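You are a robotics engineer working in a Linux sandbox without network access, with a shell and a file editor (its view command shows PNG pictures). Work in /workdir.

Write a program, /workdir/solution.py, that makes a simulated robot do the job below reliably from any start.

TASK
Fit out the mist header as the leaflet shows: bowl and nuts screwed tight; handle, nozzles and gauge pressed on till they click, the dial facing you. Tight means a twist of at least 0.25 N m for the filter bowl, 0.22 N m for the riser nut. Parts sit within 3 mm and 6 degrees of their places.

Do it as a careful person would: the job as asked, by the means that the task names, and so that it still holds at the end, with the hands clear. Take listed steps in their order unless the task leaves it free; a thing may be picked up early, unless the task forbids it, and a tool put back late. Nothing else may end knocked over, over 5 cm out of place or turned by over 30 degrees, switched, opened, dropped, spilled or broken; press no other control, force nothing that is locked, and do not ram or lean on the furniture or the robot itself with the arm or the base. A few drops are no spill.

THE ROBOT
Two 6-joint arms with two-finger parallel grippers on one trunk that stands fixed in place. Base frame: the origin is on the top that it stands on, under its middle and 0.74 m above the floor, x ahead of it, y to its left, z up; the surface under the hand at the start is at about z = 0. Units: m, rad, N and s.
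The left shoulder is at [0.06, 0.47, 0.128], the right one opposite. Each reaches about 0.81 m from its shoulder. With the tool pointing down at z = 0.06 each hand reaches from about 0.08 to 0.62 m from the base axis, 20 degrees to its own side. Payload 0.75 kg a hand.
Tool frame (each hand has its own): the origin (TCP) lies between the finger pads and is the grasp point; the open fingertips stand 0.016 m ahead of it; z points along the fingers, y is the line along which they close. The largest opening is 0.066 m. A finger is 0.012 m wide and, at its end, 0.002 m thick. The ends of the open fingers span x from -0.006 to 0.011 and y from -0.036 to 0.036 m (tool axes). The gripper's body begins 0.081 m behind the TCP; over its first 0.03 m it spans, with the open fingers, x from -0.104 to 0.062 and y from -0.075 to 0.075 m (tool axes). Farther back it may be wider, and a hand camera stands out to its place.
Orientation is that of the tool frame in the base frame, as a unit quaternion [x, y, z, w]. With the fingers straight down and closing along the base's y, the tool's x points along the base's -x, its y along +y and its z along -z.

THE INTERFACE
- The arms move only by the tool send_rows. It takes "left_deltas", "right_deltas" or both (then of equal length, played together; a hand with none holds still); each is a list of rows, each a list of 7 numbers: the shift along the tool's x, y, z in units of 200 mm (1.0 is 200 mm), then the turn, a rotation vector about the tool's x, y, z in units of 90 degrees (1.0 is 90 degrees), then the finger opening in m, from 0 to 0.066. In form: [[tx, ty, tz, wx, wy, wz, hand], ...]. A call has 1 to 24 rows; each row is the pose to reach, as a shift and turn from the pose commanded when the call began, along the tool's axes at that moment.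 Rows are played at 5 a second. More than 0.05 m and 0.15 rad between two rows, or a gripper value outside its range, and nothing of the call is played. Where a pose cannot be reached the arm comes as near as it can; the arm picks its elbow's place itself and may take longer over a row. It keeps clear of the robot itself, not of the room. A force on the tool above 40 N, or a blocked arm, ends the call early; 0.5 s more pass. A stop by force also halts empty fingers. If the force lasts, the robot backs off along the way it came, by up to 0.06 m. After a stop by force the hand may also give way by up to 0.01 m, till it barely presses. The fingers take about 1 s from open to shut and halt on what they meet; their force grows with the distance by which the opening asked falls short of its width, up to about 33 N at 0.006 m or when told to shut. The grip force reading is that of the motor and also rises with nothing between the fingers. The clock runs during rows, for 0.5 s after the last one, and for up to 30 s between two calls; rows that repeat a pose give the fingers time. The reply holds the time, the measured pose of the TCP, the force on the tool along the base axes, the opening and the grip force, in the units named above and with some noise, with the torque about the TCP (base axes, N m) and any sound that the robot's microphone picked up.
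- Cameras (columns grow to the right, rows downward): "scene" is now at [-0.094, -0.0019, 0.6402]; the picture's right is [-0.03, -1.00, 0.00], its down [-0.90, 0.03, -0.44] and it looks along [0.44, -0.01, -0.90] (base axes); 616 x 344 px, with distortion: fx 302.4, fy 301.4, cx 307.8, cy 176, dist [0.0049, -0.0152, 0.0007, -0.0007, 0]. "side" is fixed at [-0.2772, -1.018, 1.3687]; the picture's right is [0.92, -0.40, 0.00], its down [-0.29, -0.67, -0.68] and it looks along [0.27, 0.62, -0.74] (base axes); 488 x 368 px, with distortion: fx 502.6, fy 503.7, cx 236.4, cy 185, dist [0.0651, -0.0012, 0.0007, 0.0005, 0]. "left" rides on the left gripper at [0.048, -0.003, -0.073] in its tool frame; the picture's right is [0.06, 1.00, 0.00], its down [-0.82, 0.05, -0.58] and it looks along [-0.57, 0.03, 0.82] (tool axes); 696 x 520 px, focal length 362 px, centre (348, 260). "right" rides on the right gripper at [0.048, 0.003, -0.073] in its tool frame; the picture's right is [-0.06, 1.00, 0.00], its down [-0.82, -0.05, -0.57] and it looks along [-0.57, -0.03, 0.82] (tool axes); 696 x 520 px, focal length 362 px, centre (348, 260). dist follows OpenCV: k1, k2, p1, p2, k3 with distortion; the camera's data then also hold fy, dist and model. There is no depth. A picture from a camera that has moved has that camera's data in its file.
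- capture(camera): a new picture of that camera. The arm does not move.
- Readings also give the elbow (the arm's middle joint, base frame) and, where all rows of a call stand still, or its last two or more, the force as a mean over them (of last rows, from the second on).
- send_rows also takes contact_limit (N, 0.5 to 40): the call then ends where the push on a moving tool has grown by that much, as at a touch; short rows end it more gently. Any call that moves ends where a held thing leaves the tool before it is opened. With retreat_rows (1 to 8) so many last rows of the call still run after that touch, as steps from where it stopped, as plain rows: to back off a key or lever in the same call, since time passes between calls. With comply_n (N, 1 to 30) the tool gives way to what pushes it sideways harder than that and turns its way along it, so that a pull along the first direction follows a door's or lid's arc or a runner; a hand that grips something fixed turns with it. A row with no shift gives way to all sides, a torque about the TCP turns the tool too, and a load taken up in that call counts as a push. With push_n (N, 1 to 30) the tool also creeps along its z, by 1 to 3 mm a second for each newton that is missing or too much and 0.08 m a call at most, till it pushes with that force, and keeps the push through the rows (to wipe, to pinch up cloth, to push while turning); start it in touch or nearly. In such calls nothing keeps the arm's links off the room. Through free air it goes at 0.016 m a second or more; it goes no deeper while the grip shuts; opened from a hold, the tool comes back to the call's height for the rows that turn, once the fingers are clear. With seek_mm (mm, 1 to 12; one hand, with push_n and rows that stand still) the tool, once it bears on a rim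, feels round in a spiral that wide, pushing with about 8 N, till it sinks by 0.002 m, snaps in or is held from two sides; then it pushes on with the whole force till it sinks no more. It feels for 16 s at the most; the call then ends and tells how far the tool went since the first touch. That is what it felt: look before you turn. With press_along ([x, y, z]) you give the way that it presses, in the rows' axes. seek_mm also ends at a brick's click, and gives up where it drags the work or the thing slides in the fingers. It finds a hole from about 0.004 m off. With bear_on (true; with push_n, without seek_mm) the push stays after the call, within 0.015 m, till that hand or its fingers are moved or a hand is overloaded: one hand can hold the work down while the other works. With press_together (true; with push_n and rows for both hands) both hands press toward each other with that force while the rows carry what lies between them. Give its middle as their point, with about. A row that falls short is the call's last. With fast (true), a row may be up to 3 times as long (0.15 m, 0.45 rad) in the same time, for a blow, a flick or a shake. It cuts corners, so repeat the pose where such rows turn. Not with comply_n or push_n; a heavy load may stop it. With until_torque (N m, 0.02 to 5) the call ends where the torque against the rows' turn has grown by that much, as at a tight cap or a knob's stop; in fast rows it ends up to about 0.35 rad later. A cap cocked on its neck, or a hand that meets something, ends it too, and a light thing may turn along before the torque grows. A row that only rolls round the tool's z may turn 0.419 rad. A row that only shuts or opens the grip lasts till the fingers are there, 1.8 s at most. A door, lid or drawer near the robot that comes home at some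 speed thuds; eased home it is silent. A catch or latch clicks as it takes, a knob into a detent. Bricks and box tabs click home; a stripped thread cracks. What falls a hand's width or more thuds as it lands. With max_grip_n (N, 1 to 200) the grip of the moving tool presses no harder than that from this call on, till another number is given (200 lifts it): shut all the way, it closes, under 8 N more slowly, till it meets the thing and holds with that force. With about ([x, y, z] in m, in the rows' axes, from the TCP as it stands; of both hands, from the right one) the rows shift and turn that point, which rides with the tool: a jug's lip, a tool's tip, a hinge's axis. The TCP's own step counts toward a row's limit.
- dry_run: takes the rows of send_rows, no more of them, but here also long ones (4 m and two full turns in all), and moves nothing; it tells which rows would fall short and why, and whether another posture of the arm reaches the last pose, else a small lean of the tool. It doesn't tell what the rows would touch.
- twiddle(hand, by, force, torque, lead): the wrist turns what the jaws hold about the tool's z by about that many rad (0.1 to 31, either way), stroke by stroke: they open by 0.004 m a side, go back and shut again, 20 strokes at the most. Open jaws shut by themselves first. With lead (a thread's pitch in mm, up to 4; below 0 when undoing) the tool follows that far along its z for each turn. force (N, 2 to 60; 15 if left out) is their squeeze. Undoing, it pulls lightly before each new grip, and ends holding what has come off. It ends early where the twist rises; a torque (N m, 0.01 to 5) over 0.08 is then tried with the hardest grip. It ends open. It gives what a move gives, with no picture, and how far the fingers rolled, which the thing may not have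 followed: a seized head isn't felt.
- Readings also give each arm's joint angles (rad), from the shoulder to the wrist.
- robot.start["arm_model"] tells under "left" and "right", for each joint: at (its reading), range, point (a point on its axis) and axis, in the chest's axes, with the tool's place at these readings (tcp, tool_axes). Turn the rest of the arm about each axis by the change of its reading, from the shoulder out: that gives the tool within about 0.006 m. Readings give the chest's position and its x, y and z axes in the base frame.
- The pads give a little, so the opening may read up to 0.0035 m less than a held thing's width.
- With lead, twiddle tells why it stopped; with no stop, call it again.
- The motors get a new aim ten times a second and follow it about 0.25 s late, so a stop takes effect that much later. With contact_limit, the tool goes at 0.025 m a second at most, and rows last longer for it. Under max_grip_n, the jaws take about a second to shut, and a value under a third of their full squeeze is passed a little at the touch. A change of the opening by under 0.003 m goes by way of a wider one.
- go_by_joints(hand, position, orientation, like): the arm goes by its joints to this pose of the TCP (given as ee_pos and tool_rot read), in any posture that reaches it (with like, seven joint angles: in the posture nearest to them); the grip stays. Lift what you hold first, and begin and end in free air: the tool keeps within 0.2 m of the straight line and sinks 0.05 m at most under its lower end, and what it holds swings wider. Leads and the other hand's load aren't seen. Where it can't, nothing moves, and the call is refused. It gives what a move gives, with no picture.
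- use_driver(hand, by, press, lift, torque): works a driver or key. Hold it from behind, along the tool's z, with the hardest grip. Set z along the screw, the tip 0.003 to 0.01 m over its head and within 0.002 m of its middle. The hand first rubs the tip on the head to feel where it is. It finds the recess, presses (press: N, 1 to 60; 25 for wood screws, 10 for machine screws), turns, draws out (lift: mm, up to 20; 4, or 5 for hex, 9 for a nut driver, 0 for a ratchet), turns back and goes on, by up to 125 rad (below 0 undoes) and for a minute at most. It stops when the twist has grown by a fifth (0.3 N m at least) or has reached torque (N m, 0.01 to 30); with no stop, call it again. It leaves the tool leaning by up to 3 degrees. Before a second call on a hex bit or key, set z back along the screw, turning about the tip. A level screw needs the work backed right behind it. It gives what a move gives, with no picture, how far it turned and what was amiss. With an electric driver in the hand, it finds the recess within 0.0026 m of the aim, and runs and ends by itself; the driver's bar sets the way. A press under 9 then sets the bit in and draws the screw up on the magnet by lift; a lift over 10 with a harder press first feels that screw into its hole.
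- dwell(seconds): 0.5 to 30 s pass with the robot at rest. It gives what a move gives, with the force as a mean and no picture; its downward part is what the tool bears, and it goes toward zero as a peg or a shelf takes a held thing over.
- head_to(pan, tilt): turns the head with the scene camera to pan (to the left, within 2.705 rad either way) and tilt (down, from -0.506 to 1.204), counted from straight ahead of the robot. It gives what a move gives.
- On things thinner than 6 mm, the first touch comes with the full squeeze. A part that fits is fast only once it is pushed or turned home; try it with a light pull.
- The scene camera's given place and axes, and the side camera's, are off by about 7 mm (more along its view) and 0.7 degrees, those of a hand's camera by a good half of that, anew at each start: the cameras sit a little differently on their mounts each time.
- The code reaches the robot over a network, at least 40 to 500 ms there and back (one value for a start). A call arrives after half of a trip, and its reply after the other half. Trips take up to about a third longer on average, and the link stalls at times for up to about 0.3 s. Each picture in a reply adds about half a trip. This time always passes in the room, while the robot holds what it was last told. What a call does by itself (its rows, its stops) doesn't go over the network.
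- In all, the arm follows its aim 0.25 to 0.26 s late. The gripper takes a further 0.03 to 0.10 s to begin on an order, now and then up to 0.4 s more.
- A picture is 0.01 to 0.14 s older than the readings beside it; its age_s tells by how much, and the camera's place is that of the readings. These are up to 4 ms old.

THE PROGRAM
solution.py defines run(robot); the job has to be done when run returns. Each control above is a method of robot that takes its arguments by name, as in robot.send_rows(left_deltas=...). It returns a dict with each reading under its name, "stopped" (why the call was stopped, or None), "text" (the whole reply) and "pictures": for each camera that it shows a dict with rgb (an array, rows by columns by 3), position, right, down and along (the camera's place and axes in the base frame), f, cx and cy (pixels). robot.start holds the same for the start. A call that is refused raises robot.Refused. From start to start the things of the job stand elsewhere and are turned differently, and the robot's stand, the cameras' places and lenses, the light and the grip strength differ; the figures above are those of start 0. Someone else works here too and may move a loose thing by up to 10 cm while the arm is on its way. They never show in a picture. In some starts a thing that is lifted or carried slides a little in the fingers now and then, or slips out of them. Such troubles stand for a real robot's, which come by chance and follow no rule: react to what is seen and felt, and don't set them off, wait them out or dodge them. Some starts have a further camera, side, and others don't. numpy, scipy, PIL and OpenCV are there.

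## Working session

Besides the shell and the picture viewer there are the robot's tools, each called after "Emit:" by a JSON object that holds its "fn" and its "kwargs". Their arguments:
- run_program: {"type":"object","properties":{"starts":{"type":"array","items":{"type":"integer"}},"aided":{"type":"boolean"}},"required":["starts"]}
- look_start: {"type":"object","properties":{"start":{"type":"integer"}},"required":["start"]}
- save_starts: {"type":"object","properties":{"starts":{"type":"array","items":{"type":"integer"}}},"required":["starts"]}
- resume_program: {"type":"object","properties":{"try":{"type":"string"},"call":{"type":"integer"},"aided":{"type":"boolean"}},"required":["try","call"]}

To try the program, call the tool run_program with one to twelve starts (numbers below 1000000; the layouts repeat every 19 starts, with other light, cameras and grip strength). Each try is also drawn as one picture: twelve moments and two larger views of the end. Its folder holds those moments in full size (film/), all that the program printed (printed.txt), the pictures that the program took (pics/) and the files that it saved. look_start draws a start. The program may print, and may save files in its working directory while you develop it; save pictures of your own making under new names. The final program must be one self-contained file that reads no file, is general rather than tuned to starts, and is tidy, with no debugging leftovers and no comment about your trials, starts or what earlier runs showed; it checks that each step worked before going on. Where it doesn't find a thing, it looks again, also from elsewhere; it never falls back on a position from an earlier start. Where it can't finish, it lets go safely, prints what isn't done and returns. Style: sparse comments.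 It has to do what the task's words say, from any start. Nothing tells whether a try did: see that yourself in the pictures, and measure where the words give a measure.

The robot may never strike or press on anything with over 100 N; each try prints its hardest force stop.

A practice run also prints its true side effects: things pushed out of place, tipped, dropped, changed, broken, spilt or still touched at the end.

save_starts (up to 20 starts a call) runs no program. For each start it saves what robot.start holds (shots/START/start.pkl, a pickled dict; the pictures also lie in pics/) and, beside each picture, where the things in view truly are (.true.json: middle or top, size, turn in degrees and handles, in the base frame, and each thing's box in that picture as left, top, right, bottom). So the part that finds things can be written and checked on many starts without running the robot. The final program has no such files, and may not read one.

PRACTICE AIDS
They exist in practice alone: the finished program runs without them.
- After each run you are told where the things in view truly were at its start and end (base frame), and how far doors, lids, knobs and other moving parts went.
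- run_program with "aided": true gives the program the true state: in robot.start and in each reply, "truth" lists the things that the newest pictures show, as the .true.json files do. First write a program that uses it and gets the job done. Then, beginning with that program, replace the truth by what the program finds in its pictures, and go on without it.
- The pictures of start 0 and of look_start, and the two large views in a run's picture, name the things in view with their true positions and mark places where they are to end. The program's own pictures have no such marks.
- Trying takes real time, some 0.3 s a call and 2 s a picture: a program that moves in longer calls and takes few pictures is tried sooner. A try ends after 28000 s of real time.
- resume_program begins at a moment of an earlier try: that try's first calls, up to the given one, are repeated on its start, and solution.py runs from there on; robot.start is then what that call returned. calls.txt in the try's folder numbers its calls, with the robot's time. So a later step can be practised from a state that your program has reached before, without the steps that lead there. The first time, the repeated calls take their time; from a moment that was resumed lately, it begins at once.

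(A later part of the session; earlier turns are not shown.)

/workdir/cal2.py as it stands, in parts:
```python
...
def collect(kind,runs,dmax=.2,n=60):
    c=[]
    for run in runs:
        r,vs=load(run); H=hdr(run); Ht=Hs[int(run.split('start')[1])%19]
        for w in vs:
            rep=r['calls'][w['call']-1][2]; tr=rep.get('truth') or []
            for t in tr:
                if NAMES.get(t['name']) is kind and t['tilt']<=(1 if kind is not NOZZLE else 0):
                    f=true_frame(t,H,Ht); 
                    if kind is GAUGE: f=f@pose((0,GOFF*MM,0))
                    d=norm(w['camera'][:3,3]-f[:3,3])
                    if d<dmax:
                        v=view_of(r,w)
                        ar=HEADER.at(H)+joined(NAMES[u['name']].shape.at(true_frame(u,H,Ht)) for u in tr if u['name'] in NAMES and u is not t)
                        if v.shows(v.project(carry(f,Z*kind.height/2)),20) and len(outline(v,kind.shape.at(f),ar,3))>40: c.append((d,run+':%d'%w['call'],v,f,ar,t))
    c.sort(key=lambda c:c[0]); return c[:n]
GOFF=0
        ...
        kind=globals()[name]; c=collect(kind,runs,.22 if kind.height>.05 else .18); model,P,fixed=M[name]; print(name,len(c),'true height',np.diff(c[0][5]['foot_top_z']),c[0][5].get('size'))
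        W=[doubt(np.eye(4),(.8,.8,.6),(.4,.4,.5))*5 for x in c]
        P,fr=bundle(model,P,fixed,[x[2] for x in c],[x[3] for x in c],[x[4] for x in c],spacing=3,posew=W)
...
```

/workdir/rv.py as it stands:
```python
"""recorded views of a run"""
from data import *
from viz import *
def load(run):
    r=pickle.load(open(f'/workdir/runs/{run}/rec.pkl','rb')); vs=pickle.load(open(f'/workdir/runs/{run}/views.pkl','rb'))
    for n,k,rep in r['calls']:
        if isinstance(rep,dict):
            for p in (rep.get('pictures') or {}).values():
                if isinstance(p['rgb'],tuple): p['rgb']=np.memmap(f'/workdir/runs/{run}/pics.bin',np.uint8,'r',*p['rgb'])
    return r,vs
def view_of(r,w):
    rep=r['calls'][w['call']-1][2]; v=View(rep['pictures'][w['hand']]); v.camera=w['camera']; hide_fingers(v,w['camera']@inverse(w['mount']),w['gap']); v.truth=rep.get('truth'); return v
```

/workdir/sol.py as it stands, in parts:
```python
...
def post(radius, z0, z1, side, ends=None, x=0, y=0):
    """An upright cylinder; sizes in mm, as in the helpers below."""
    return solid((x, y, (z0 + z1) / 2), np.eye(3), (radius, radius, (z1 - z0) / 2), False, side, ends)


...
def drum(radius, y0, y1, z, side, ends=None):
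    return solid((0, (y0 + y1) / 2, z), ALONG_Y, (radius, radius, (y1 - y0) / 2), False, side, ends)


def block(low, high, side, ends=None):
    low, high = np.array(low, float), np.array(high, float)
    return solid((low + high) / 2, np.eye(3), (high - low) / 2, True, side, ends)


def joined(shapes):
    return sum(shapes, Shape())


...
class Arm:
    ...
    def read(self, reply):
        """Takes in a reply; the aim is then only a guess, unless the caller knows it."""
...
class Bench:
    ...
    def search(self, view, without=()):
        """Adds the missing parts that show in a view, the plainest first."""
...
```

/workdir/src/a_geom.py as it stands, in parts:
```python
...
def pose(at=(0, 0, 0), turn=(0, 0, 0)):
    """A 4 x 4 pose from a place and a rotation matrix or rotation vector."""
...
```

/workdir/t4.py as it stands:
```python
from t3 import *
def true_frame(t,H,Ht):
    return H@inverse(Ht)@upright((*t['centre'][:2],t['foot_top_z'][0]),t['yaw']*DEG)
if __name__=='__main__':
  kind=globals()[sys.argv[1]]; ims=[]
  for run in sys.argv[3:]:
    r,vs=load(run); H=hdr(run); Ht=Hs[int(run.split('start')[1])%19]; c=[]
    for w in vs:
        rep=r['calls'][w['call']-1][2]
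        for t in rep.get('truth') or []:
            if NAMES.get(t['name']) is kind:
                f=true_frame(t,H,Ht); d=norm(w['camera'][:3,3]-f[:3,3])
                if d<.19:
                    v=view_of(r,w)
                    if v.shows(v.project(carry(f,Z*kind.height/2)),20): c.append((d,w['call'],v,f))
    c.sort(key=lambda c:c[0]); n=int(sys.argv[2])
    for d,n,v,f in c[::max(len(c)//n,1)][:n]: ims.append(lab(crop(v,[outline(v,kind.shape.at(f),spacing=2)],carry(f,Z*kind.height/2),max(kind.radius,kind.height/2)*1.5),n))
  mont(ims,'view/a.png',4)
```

View /workdir/view/a.png

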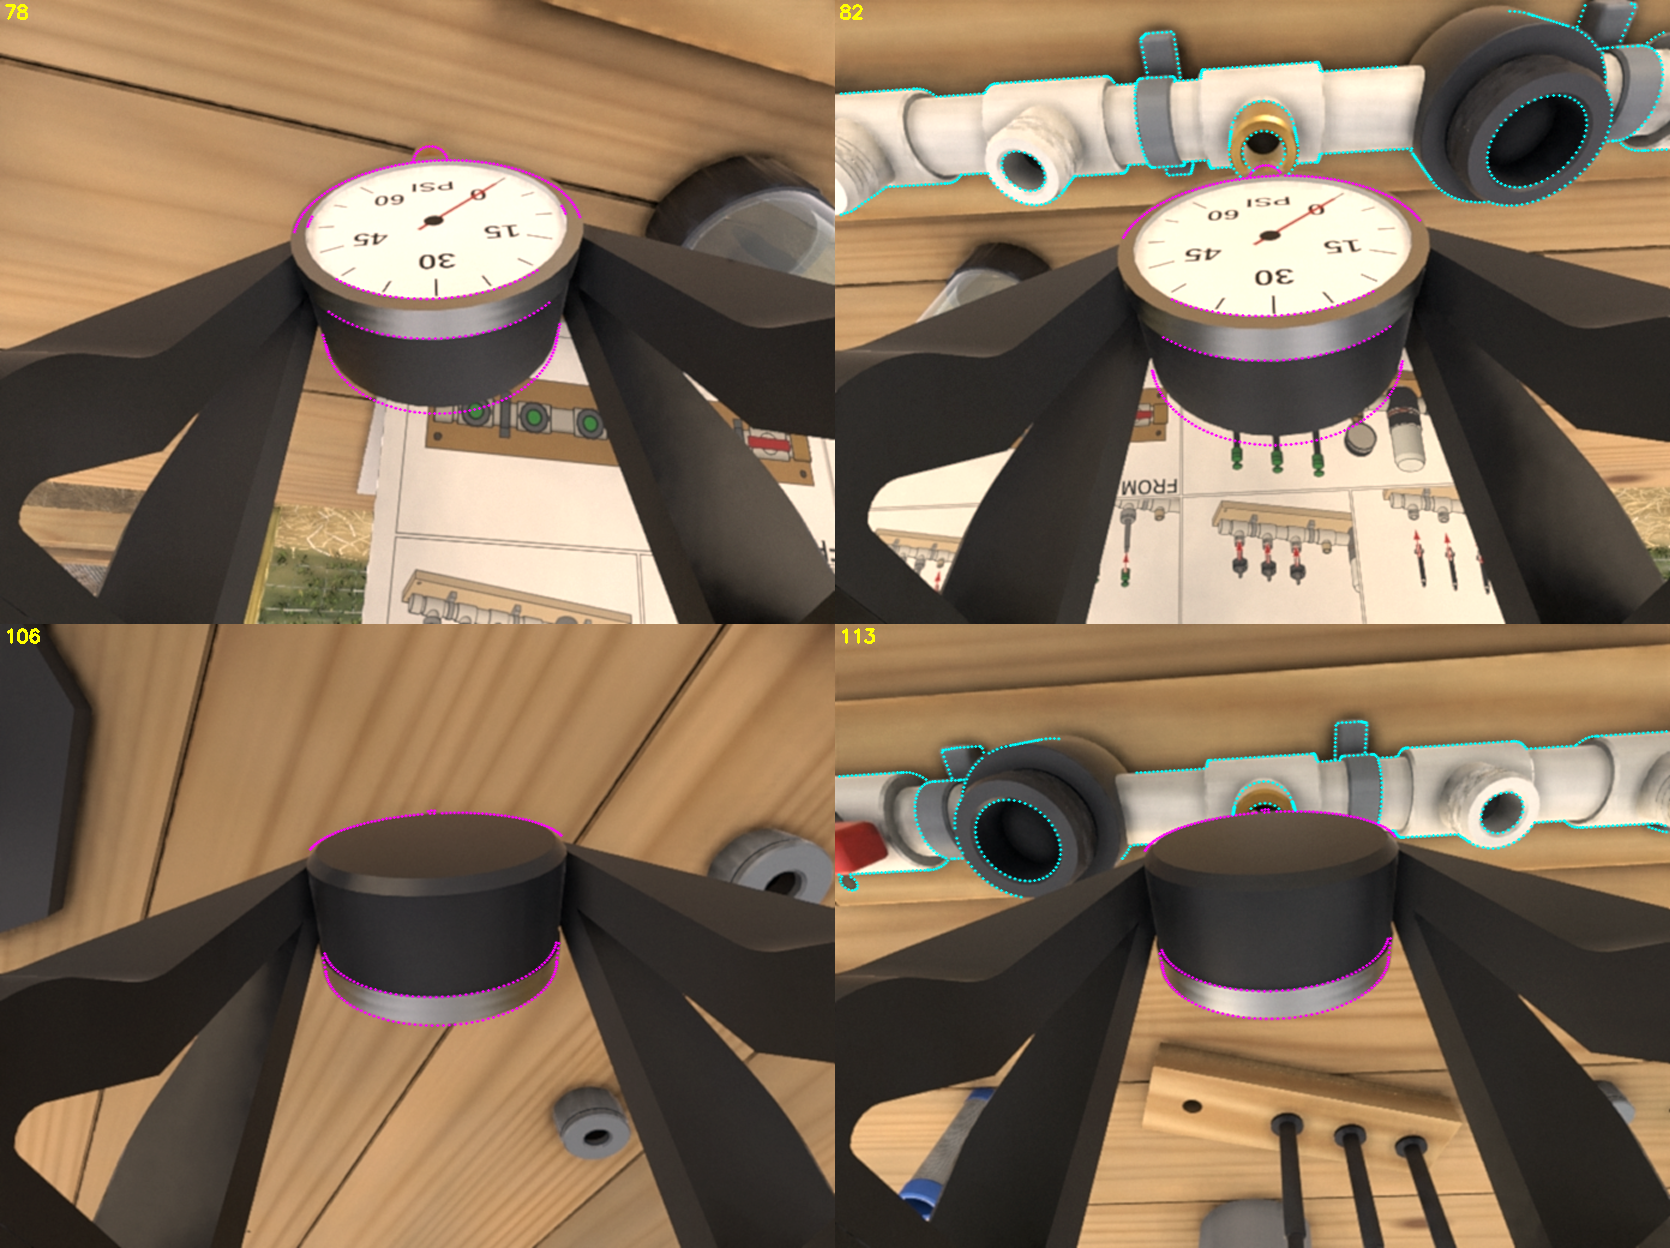

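```bash
cd /workdir && cat > loads.py <<'E'
import re,sys,glob,numpy as np
for f in sorted(sum([glob.glob(f'runs/{p}*/log.txt') for p in sys.argv[1:]],[])):
    kind=None; n=0; out=[]; first=True
    for l in open(f):
        if '=== MOVE' in l: kind=l.split('MOVE ')[1].split()[0]; first=True
        m=re.search(r'\[(\d+) \d+\] load (\w+) (\S+) (\S+) \[([^\]]*)\] gap (\S+)(.*tilt(\d+))?',l)
        if m:
            n+=first; d=np.array(m[5].split(),float)
            if abs(d).max()>1.6 or m[2]=='False' or int(m[8] or 0)>2: out.append(f'{kind}@{m[1]}{"*" if first else ""} {m[2][0]} {np.round(d).astype(int).tolist()} g{m[6]} t{m[8]}'.replace(', ',','))
            first=False
    print(f[5:-8],n,'picks:',' | '.join(out[:9]))
E
python3 loads.py 016 017 018
```

```text
016_start10 14 picks: handle@619* T [-1,0,0,1,3,-1] g13.3 t0 | handle@622 T [0,0,0,0,0,0] g13.3 t3 | handle@624 T [0,0,0,0,0,0] g13.3 t3 | gauge@698 T [-2,-1,-4,1,5,-1] g23.0 t47
016_start2 9 picks: bowl@77 T [-1,-1,0,2,-2,0] g47.6 t1
016_start6 1 picks: seal@74 T [0,0,1,0,4,0] g52.8 t6 | seal@111 T [0,0,0,0,4,0] g52.8 t6 | seal@149 T [0,0,0,-1,10,0] g52.8 t10
017_start13 0 picks: 
017_start2 14 picks: riser@207* T [0,0,-5,0,0,0] g10.8 t0 | gauge@862 T [-2,1,2,0,0,0] g23.2 t0 | gauge@875 T [0,0,0,0,0,0] g23.2 t3 | gauge@877 T [0,0,0,0,0,0] g23.2 t3 | gauge@890 T [0,0,0,0,0,0] g23.2 t5 | gauge@892 T [0,0,0,0,0,0] g23.2 t6 | gauge@905 T [0,0,-1,0,0,0] g23.2 t10 | gauge@907 T [0,0,0,0,0,0] g23.2 t11 | gauge@925 T [0,0,-4,0,0,0] g23.2 t30
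017_start3 11 picks: riser@166* T [1,-1,-5,1,0,0] g10.6 t1 | nut@463 T [1,0,0,1,7,0] g34.5 t6
017_start6 8 picks: riser@197* T [2,0,-8,0,0,0] g10.5 t1 | nut@237 T [0,0,0,1,-3,0] g33.9 t1
018_start40 2 picks: 
018_start43 3 picks: handle@46* T [-1,-1,0,2,2,0] g13.4 t0 | handle@49 T [0,0,0,0,0,0] g13.4 t3 | handle@51 T [0,0,0,0,0,0] g13.4 t3 | gauge@80* F [0,0,0,0,0,0] g48.6 t0 | gauge@85 T [7,0,-2,0,4,0] g48.6 t1
018_start44 2 picks: 
018_start47 4 picks: gauge@100 T [0,0,-3,0,-2,0] g48.3 t1 | gauge@102 F [0,0,0,0,0,0] g48.3 t2 | gauge@108 T [0,0,0,0,0,0] g48.3 t3 | gauge@125* T [2,0,0,0,2,0] g48.6 t0 | gauge@130 T [4,0,-4,0,4,0] g47.4 t3 | gauge@137 F [0,0,0,0,0,0] g46.4 t2 | gauge@142 F [0,0,0,0,0,0] g46.4 t2 | gauge@147 T [2,0,-4,0,3,0] g45.8 t1
018_start50 3 picks: handle@47* T [2,-1,1,2,4,0] g13.6 t0 | handle@50 T [0,0,0,0,0,0] g13.6 t4 | handle@52 T [0,0,0,0,0,0] g13.6 t3 | gauge@82 T [-4,0,-7,0,-4,0] g46.0 t2 | gauge@111 T [0,0,2,0,0,0] g48.8 t5 | gauge@113 T [0,0,0,0,0,0] g48.8 t5 | gauge@131 T [0,0,0,0,0,0] g48.8 t6 | gauge@133 T [0,0,0,0,0,0] g48.8 t6 | gauge@157 T [-1,0,0,0,-1,0] g48.5 t6
018_start52 5 picks: handle@66* T [-1,0,0,0,4,0] g13.4 t0 | handle@69 T [0,0,0,0,0,0] g13.4 t4 | handle@71 T [0,0,0,0,0,0] g13.4 t4 | gauge@103 F [0,0,0,0,0,0] g47.9 t1 | gauge@131* T [-1,0,-2,0,-1,0] g48.2 t1 | gauge@159 T [-4,-1,-1,1,-5,0] g48.4 t1 | gauge@165 T [1,0,0,0,1,0] g48.7 t4
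018_start53 3 picks: gauge@84 T [2,0,1,0,4,0] g48.7 t1
018_start57 2 picks: handle@45* T [-2,0,0,0,3,0] g13.2 t0 | handle@49 T [0,0,0,0,0,0] g13.2 t3 | handle@51 T [0,0,0,0,0,0] g13.2 t3 | gauge@75* T [1,0,0,0,2,0] g48.8 t0
```

```bash
cd /workdir && for s in 40 44 53 57; do echo == $s; sed -n '/MOVE gauge/,$p' runs/018_start$s/log.txt | grep -v "self" | cut -c1-150 | head -30; done
```

```text
== 40
[67 125] === MOVE gauge right x -25 from [ 196.  -101.7   -0. ] to False tilt 28 yaw -74
[74 145] check screen False kept 0.56/162 [0. 0. 0. 0. 0. 0.] [351.5  96.1  -0. ]
[77 148] check gauge False kept 0.41/179 [0. 0. 0. 0. 0. 0.] [202.3 -97.4   0.5]
[77 148] !!! TROUBLE the gauge isn't where it was
[85 163] check screen False kept 0.41/15 [0. 0. 0. 0. 0. 0.] [351.5  96.1  -0. ]
[85 163] found gauge(196,-102) missing []
[85 163] === MOVE gauge left x -25 from [ 196.  -101.7   -0. ] to False tilt -0 yaw 106
[92 180] check gauge True kept 0.63/154 [-0.2  0.7  0.3  0.   0.   0. ] [ 200.3 -101.     0.4]
[93 181]   settle [ 0.  -1.2  4.1] > [-0.1 -0.1  0.2] 1 elbow 0.30
[97 187] load True 0.60/173 0.58/167 [ 1.1  0.1 -0.   0.   1.2  0.1] gap 48.7 TRUE [180. -86.] z26 tilt0 yaw16.0 is [199.6 -97.9  25. ]
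[101 197] load True 0.65/181 0.64/181 [-0.  -0.1  0.1 -0.   0.1 -0.1] gap 48.7 TRUE [390.  24.] z86 tilt1 yaw-90.0 is [410.9  11.8  87.6]
[103 200] load True 0.65/184 0.65/184 [ 0.  0.  0. -0.  0. -0.] gap 48.7 TRUE [390.  25.] z77 tilt1 yaw-90.0 is [410.4  13.1  78.4]
[104 202]   down [ 0.1 -0.   0.3] foot 69.7 [ 2.8 -4.6 -1.6]
[105 204]   down [ 0.2 -0.2 -2.2] foot 61.8 [ 5.1 -8.2  2.9]
[106 205]   press foot 62.0 [ 6.6 -8.1  2.4]
[107 206]   < send_rows {} None ['heard: snap']
[107 206]   press foot 61.0 [-0.6 -0.4 -1.7]
[108 206]   press foot 61.0 [ 2.2 -2.9 13.4]
[109 207]   press foot 60.9 [ 0.6 -1.8 13.1]
[110 208]   press foot 60.8 [-0.1 -0.8 16.9]
[114 212] confirm gauge 0.82/192 [ 0.4 -0.   1.7  0.  -0.9 -0.2] TRUE [390.  25.] z60 tilt0 yaw-90.0
[117 224] cpu 30.17304497 mem 228 wall {'go_by_joints': 47, 'send_rows': 231, 'head_to': 2, 'capture': 37}
== 44
[64 112] === MOVE gauge left x -25 from [ 33.1 181.4   0. ] to False tilt -7 yaw 149
[70 122] check gauge True kept 0.70/214 [-0.6  0.3  1.8  0.   0.  -0. ] [ 32.6 182.2   2.1]
[73 126]   settle [-0.6 -1.   0.1] > [ 0.3 -0.3 -0.3] 2 elbow 1.98
[76 129] load True 0.52/170 0.42/128 [ 1.5 -0.   0.8  0.   1.5 -0. ] gap 49.0 TRUE [ 27. 185.] z31 tilt0 yaw-122.0 is [ 30.8 182.9  31.8]
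[79 135] load True 0.56/184 0.60/192 [ 0.3  0.1 -0.   0.   0.3 -0.1] gap 49.0 TRUE [290.  76.] z84 tilt1 yaw-90.0 is [294.4  73.3  83.8]
[81 137] load True 0.58/181 0.56/170 [-0.5  0.   0.1 -0.  -0.3  0. ] gap 49.0 TRUE [291.  75.] z81 tilt2 yaw-90.0 is [296.3  72.   80.4]
[85 142]   settle [0.9 0.5 1.9] > [-0.   0.8 -0.2] 4 elbow 1.10
[86 143]   down [-1.1  0.9 -0.7] foot 68.7 [0.4 0.3 0.7]
[87 144]   press foot 64.5 [-0.2 -0.5  2.1]
[88 145]   < send_rows {} None ['heard: snap']
[88 145]   press foot 60.2 [ 4.  -7.9  1.9]
[89 145]   press foot 59.9 [-0.9  1.3  2.3]
[90 146]   press foot 59.8 [-0.7  0.4  8.6]
[91 147]   press foot 59.8 [-1.  -1.2 12.2]
[92 148]   press foot 57.5 [ 0.4  0.  10.9]
[93 149]   press foot 56.0 [-0.5  0.5 10.4]
[94 149]   press foot 52.5 [-0.9  1.9 10.6]
[98 153] confirm gauge 0.66/207 [ 1.4  0.1 -0.9 -0.1 -0.9 -0.1] TRUE [290.  75.] z60 tilt0 yaw-90.0
[101 163] cpu 25.876298314 mem 219 wall {'go_by_joints': 42, 'send_rows': 176, 'head_to': 1, 'capture': 31}
== 53
[64 134] === MOVE gauge right x None from [439.2  16.4   0.1] to [228. -16.   0.] tilt 14 yaw -143
[71 160] check screen False kept 0.60/107 [0. 0. 0. 0. 0. 0.] [444.1 102.2  -0.2]
[74 163] check gauge True kept 0.56/118 [-1.  -0.7  2.   0.   0.  -1. ] [439.9  14.8   2.3]
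[75 165]   settle [-1.5  2.1  1.7] > [-0.3  0.8 -0.2] 1 elbow 0.35
[77 169]   settle [-0.4  1.   1.7] > [ 0.1 -0.5 -0.3] 1 elbow 0.51
[80 173] load True 0.71/146 0.69/144 [ 0.4  0.2 -0.  -0.1 -0.4 -0. ] gap 48.7 TRUE [424.  21.] z29 tilt1 yaw123.0 is [439.6  13.7  30.9]
[84 185] load True 0.50/161 0.60/191 [ 2.1 -0.3  0.8  0.1  3.8 -0.1] gap 48.7 TRUE [211. -10.] z9 tilt1 yaw149.0 is [226.6 -20.3  10.3]
[86 188]   down [0.1 1.7 3.8] foot 0.8 [0.2 0.7 7.3]
[90 193] === MOVE gauge left x -25 from [226.6 -14.9   0.8] to False tilt 7 yaw 60
[97 216] check riser False kept 0.97/84 [0. 0. 0. 0. 0. 0.] [ 239.5 -171.8   -0. ]
[100 220] check gauge True kept 0.63/239 [ 0.  -0.7 -1.2  0.   0.   0.4] [223.6 -18.   -0.7]
[101 222]   settle [0.4 1.1 3.8] > [-0.1  0.7 -1.5] 1 elbow 1.10
[105 228] load True 0.53/202 0.50/193 [ 0.1  0.1 -1.2 -0.  -0.   0. ] gap 47.5 TRUE [210.  -6.] z29 tilt1 yaw149.0 is [222.7 -15.4  29.1]
[109 239] load True 0.43/112 0.51/131 [ 0.4  0.2 -1.5  0.  -0.5  0. ] gap 47.5 TRUE [337.  25.] z85 tilt1 yaw-90.0 is [351.1  18.2  85.6]
[111 242] load True 0.55/143 0.53/139 [-0.1 -0.1 -1.  -0.  -0.6 -0.1] gap 47.5 TRUE [339.  24.] z80 tilt1 yaw-90.0 is [353.   17.1  81.4]
[113 246]   settle [-1.2 -0.6  2.9] > [0.1 0.6 0.6] 2 elbow 0.78
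[114 247]   down [ 0.5  0.1 -0.7] foot 69.4 [ 1.  -0.6  2.6]
[115 249]   down [ 0.6 -0.  -1.1] foot 62.9 [ 0.8 -1.3  1.6]
[116 250]   < send_rows {} None ['heard: snap']
[116 250]   press foot 61.4 [-0.3 -0.7  6.7]
[117 251]   press foot 61.4 [-0.9  0.6  9.8]
[118 252]   press foot 61.4 [ 0.3 -1.  14.8]
[119 253]   press foot 61.2 [-0.5  1.1 14.6]
[120 254]   press foot 59.9 [-0.2  2.1 15.9]
[121 256]   press foot 57.3 [0.  2.1 9.8]
[122 257]   press foot 56.3 [-2.4  2.5 15.8]
[123 258]   press foot 52.4 [-1.2  3.3 13.6]
[127 262] confirm gauge 0.66/256 [-0.3 -0.1  0.1  0.   0.9 -0.2] TRUE [340.  25.] z60 tilt0 yaw-90.0
[130 274] cpu 35.74398398 mem 216 wall {'go_by_joints': 57, 'send_rows': 286, 'head_to': 1, 'capture': 48}
== 57
[63 116] === MOVE gauge left x -25 from [ 62.8 -90.   -0. ] to False tilt 7 yaw 88
[70 130] check gauge True kept 0.68/183 [ 0.1  1.7  2.4  0.   0.  -0.5] [ 64.3 -90.6   2.7]
[71 131]   settle [-2.2 -1.   4.5] > [ 0.  -0.  -0.5] 1 elbow 0.70
[75 136] load True 0.53/184 0.56/190 [ 0.7 -0.1  0.5 -0.   1.7 -0.1] gap 48.8 TRUE [ 65. -96.] z28 tilt0 yaw-2.0 is [ 64.6 -89.6  30.5]
[79 147] load True 0.51/169 0.50/165 [ 0.3  0.1  0.  -0.   0.3 -0. ] gap 48.8 TRUE [339. 125.] z83 tilt2 yaw-90.0 is [337.6 130.9  84.4]
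[81 149] load True 0.51/172 0.51/171 [0.1 0.1 0.1 0.  0.2 0.1] gap 48.8 TRUE [340. 125.] z78 tilt2 yaw-90.0 is [338.3 131.   79.6]
[82 151]   down [ 0.7 -0.5 -1.1] foot 69.5 [ 0.6 -0.3  1.3]
[83 152]   down [ 0.6  0.  -0.6] foot 63.4 [ 1.2 -0.9  1.7]
[84 153]   < send_rows {} None ['heard: snap']
[84 153]   press foot 61.1 [-0.6 -0.3  3. ]
[85 154]   press foot 60.5 [ 2.2 -2.9 11.4]
[86 155]   press foot 60.5 [ 0.  -0.7 13.7]
[87 156]   press foot 60.4 [-0.1 -0.2 16.5]
[91 159] confirm gauge 0.69/177 [ 0.1  0.   1.2 -0.  -1.4  0. ] TRUE [340. 125.] z60 tilt0 yaw-90.0
[94 170] cpu 28.883391125 mem 235 wall {'go_by_joints': 35, 'send_rows': 191, 'head_to': 1, 'capture': 32}
```

```bash
cd /workdir && cat t3.py bundle.py && python3 t4.py GAUGE 2 018_start40 018_start43 018_start44 018_start47 018_start52 018_start57
```

```text
from rv import *
import sys,re
def hdr(run):
    H=[l for l in open(f'runs/{run}/log.txt') if ' header ' in l][0]; h=np.array(re.findall(r'-?\d+\.\d*',H.split('header')[1]),float); return pose(h[:3]*MM,h[3:]*DEG)
def crop(v,L,at,size=.03,out=420):
    c=v.project(at); s=size*v.f/norm(at-v.eye); k=out/2/s
    im=draw(v,L,k); x,y=((c+.5)*k).astype(int); im=cv2.copyMakeBorder(im,out,out,out,out,0); return im[y+out//2:y+out//2+out,x+out//2:x+out//2+out]
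if __name__=='__main__':
  ims=[]
  for run in ('016_start10','016_start2'):
    r,vs=load(run); H=hdr(run); at=carry(H,(GAUGE_X*MM,0,.07))
    c=[]
    for w in vs:
        d=norm(w['camera'][:3,3]-at)
        if d<.2:
            v=view_of(r,w)
            if v.shows(v.project(at),20): c.append((d,w['call'],v))
    c.sort(key=lambda c:c[0])
    for d,n,v in c[:6]: ims.append(lab(crop(v,[outline(v,HEADER.at(H),spacing=2)],at,.022),n))
  mont(ims,'view/a.png',4)
from sol import *
from scipy.spatial import cKDTree
def bundle(model,P,fixed,views,frames,around=None,reaches=(6,4,2.5,2,2),psig=3.0,spacing=4.0,posew=None):
    names=[k for k in P if k not in fixed]; P=dict(P); Pin=dict(P); frames=list(frames); m=len(names); f0=list(frames)
    for reach in reaches:
        base=model(P); pert=[model({**P,k:P[k]+0.1}) for k in names]; rows=[]
        for i,(v,T) in enumerate(zip(views,frames)):
            sh=base.at(T); L=outline(v,sh,around[i] if around else Shape(),spacing=spacing)
            step=spacing*norm(sh.frames[:,:3,3]-v.eye).min()/v.f; p,t,so=sh.edges(v.eye,step); so=so[cKDTree(np.hstack([p,t*1e-3])).query(np.hstack([L.points,L.tangents*1e-3]))[1]]
            loc=np.einsum('nij,ni->nj',sh.frames[so,:3,:3],L.points-sh.frames[so,:3,3])/sh.halves[so]
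            o,w=find_edges(v,L,reach); J=slopes(v,L,L.points.mean(0)); K=[]
            for q in pert:
                q=q.at(T); d=np.einsum('nij,nj->ni',q.frames[so,:3,:3],loc*q.halves[so])+q.frames[so,:3,3]-L.points; K.append((J[:,:3]*d).sum(1)/0.1)
            rows.append((o,w,J,np.array(K).T,L.points.mean(0)))
        dp=np.zeros(m); dx=np.zeros((len(views),6)); sc=0.25*reach+0.2
        for soft in (3,2,1.5,1,1,1):
            N=m+6*len(views); A=np.zeros((N,N)); b=np.zeros(N)
            A[:m,:m]+=np.eye(m)/psig**2; b[:m]+=np.array([Pin[k]-P[k] for k in names])/psig**2
            for i,(o,w,J,K,c) in enumerate(rows):
                r=o-J@dx[i]-K@dp; ww=w/(1+(r/(soft*sc))**2)**2; M=np.hstack([K,J]); idx=np.r_[:m,m+6*i:m+6*i+6]
                A[np.ix_(idx,idx)]+=M.T@(M*ww[:,None]); b[idx]+=M.T@(ww*o)
                W=posew[i] if posew else doubt(np.eye(4),5,3)
                A[np.ix_(idx[m:],idx[m:])]+=W
                if posew: b[idx[m:]]-=W@np.r_[carry(frames[i]@inverse(f0[i]),c)-c,rotvec(frames[i]@inverse(f0[i]))]
            x=np.linalg.solve(A,b); dp=x[:m]; dx=x[m:].reshape(-1,6)
        for k,d in zip(names,dp): P[k]+=d
        frames=[twist(d[:3],d[3:],r[4])@T for d,r,T in zip(dx,rows,frames)]
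        r=np.concatenate([(o-J@dx[i]-K@dp)[w>0.25] for i,(o,w,J,K,c) in enumerate(rows)]); n=sum(len(r_[0]) for r_ in rows)
    print('median',np.median(np.abs(r)),'share',(np.abs(r)<1.2).sum()/n)
    sd=np.sqrt(np.diag(np.linalg.inv(A))[:m])
    print(' '.join(f'{k}={P[k]:.2f}'+('' if s<0.15 else f'(±{s:.1f})') for k,s in zip(names,sd)))
    return P,frames
```

View /workdir/view/a.png

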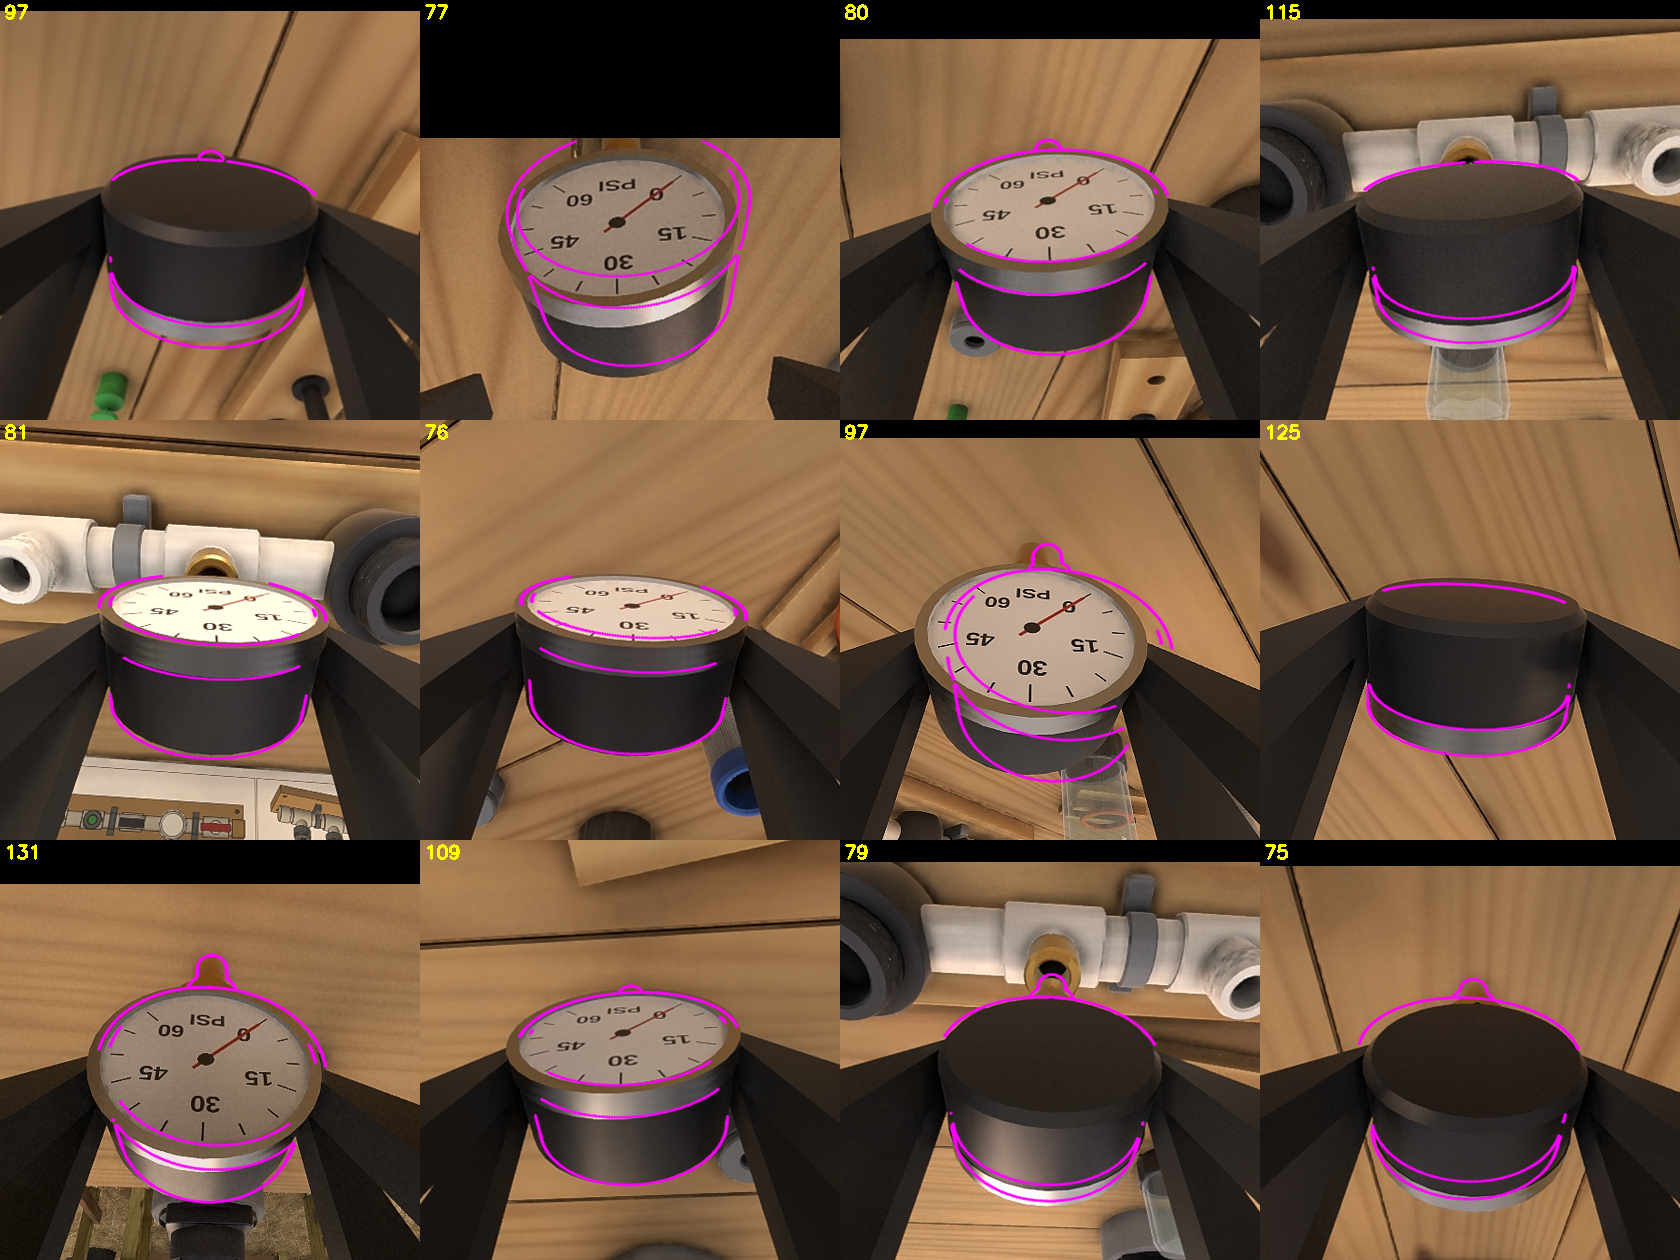

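```bash
cd /workdir && python3 t4.py HANDLE 2 018_start40 018_start43 018_start44 018_start47 018_start52 018_start57
```

```text
(no output)
```

View /workdir/view/a.png

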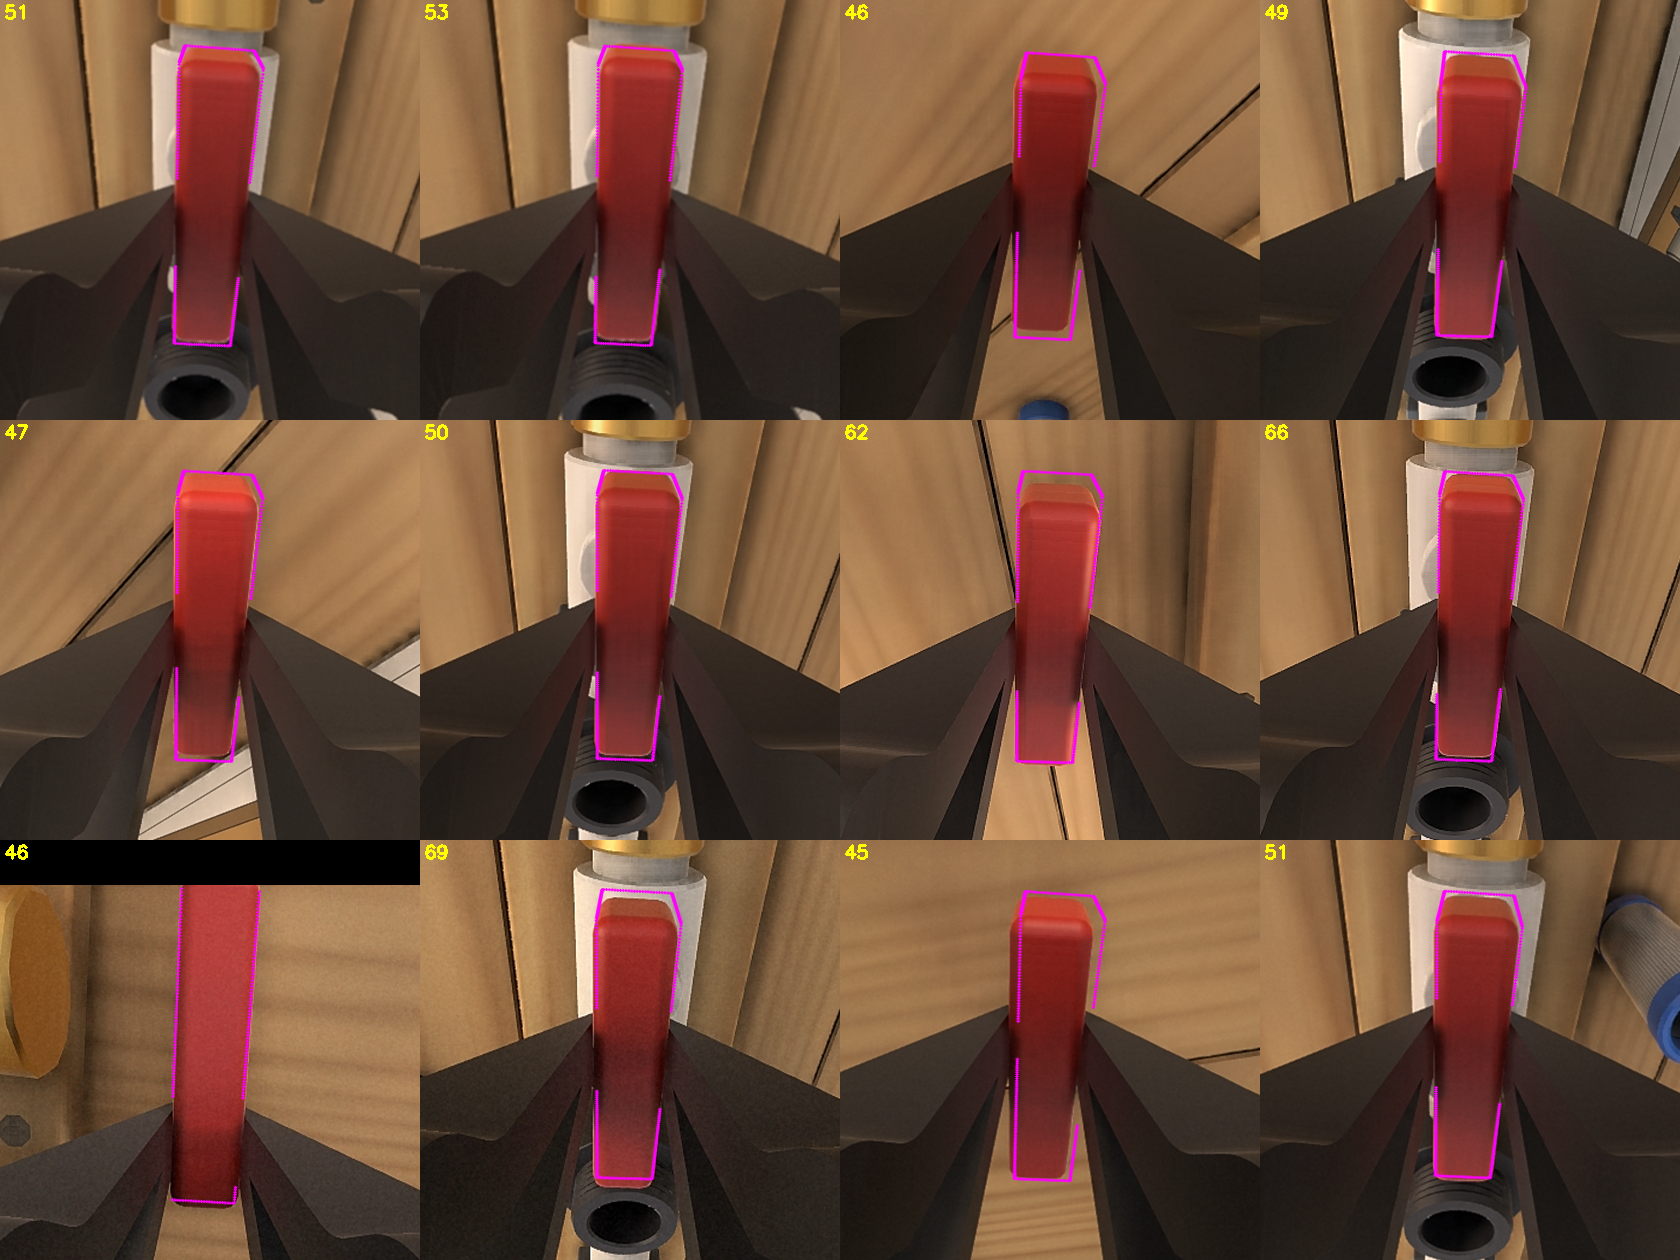

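```bash
cd /workdir && python3 - <<'E'
s=open('cal2.py').read()
import re
s=re.sub(r"'HANDLE':.*\n","""'HANDLE':(lambda p:joined([block((-p['x']+a,-p['y']+b,p['z0']+c),(p['x']-a,p['y']-b,p['z1']-c),'red') for a,b,c in (1-np.eye(3))*p['c']]),dict(x=30,y=7,z0=0,z1=20,c=1.5),[]),\n""",s)
s=re.sub(r"'GAUGE':.*\n","""'GAUGE':(lambda p:joined([drum(p['r0'],p['y1'],p['y2'],p['zc'],'black'),drum(p['r3'],p['y2'],p['y3'],p['zc'],'black'),drum(p['r1'],p['y0'],p['y1'],p['zc'],'steel','wood'),drum(p['rf'],p['y0']-.1,p['y0'],p['zf'],'white'),drum(p['rhub'],p['y0']-.3,p['y0'],p['zh'],'black'),
    block((-p['nw'],p['y0']-.2,3),(p['nw'],p['y0'],19),'red').at(pose((0,0,p['zn']*MM),Y*p['na']*DEG)),post(p['rs'],p['z0'],p['z1'],'brass'),post(p['rh'],p['z1'],24,'brass'),post(5,24,54,'brass')]),dict(r0=24.6,y1=-7.5,y2=9.5,r3=22.5,y3=11.5,zc=55.3,r1=25.1,y0=-13.2,rf=22.7,zf=55.3,rhub=2,zh=55.8,nw=.5,zn=55.8,na=-135,rs=5.1,z0=0,z1=15.8,rh=8.2),[]),\n""",s)
s=s.replace("and t['tilt']<=(1 if kind is not NOZZLE else 0)","and t['tilt']<=(1 if kind is not NOZZLE else 0) and (kind is not GAUGE or t['foot_top_z'][1]-t['foot_top_z'][0]>.07)")
s=s.replace("if kind is GAUGE: f=f@pose((0,GOFF*MM,0))","if kind is GAUGE and t['foot_top_z'][0]<.07 and t['foot_top_z'][0]>.055: pass")
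s=s.replace("n=60):","n=90):").replace("(.8,.8,.6),(.4,.4,.5))*5","(1.2,1.2,.8),(.6,.6,.6))*5")
open('cal2.py','w').write(s)
E
R="018_start40 018_start43 018_start44 018_start47 018_start50 018_start52 018_start53 018_start57 017_start2"; (python3 cal2.py GAUGE $R & python3 cal2.py HANDLE $R; wait)
```

```text
HANDLE 41 true height [0.02] [0.06, 0.014, 0.02]
median 0.2636358943317768 share 0.8854466858789626
x=28.78 y=6.63 z0=-2.52(±0.3) z1=20.89(±0.2) c=0.88
  shift mean [ 0.22  0.18 -0.  ] sd [0.58 0.67 0.51]
GAUGE 82 true height [0.08] [0.05, 0.024, 0.08]
median 0.16082779277006568 share 0.6945160800970874
r0=24.72 y1=-7.97 y2=9.81 r3=22.67 y3=11.80 zc=56.20 r1=25.41 y0=-13.59 rf=22.78 zf=56.26 rhub=1.74 zh=57.70(±0.2) nw=0.37 zn=57.64 na=-135.30(±0.2) rs=4.79 z0=0.88(±0.2) z1=17.94(±0.3) rh=8.29
  shift mean [ 0.34 -0.04  0.  ] sd [1.04 1.01 0.54]
```

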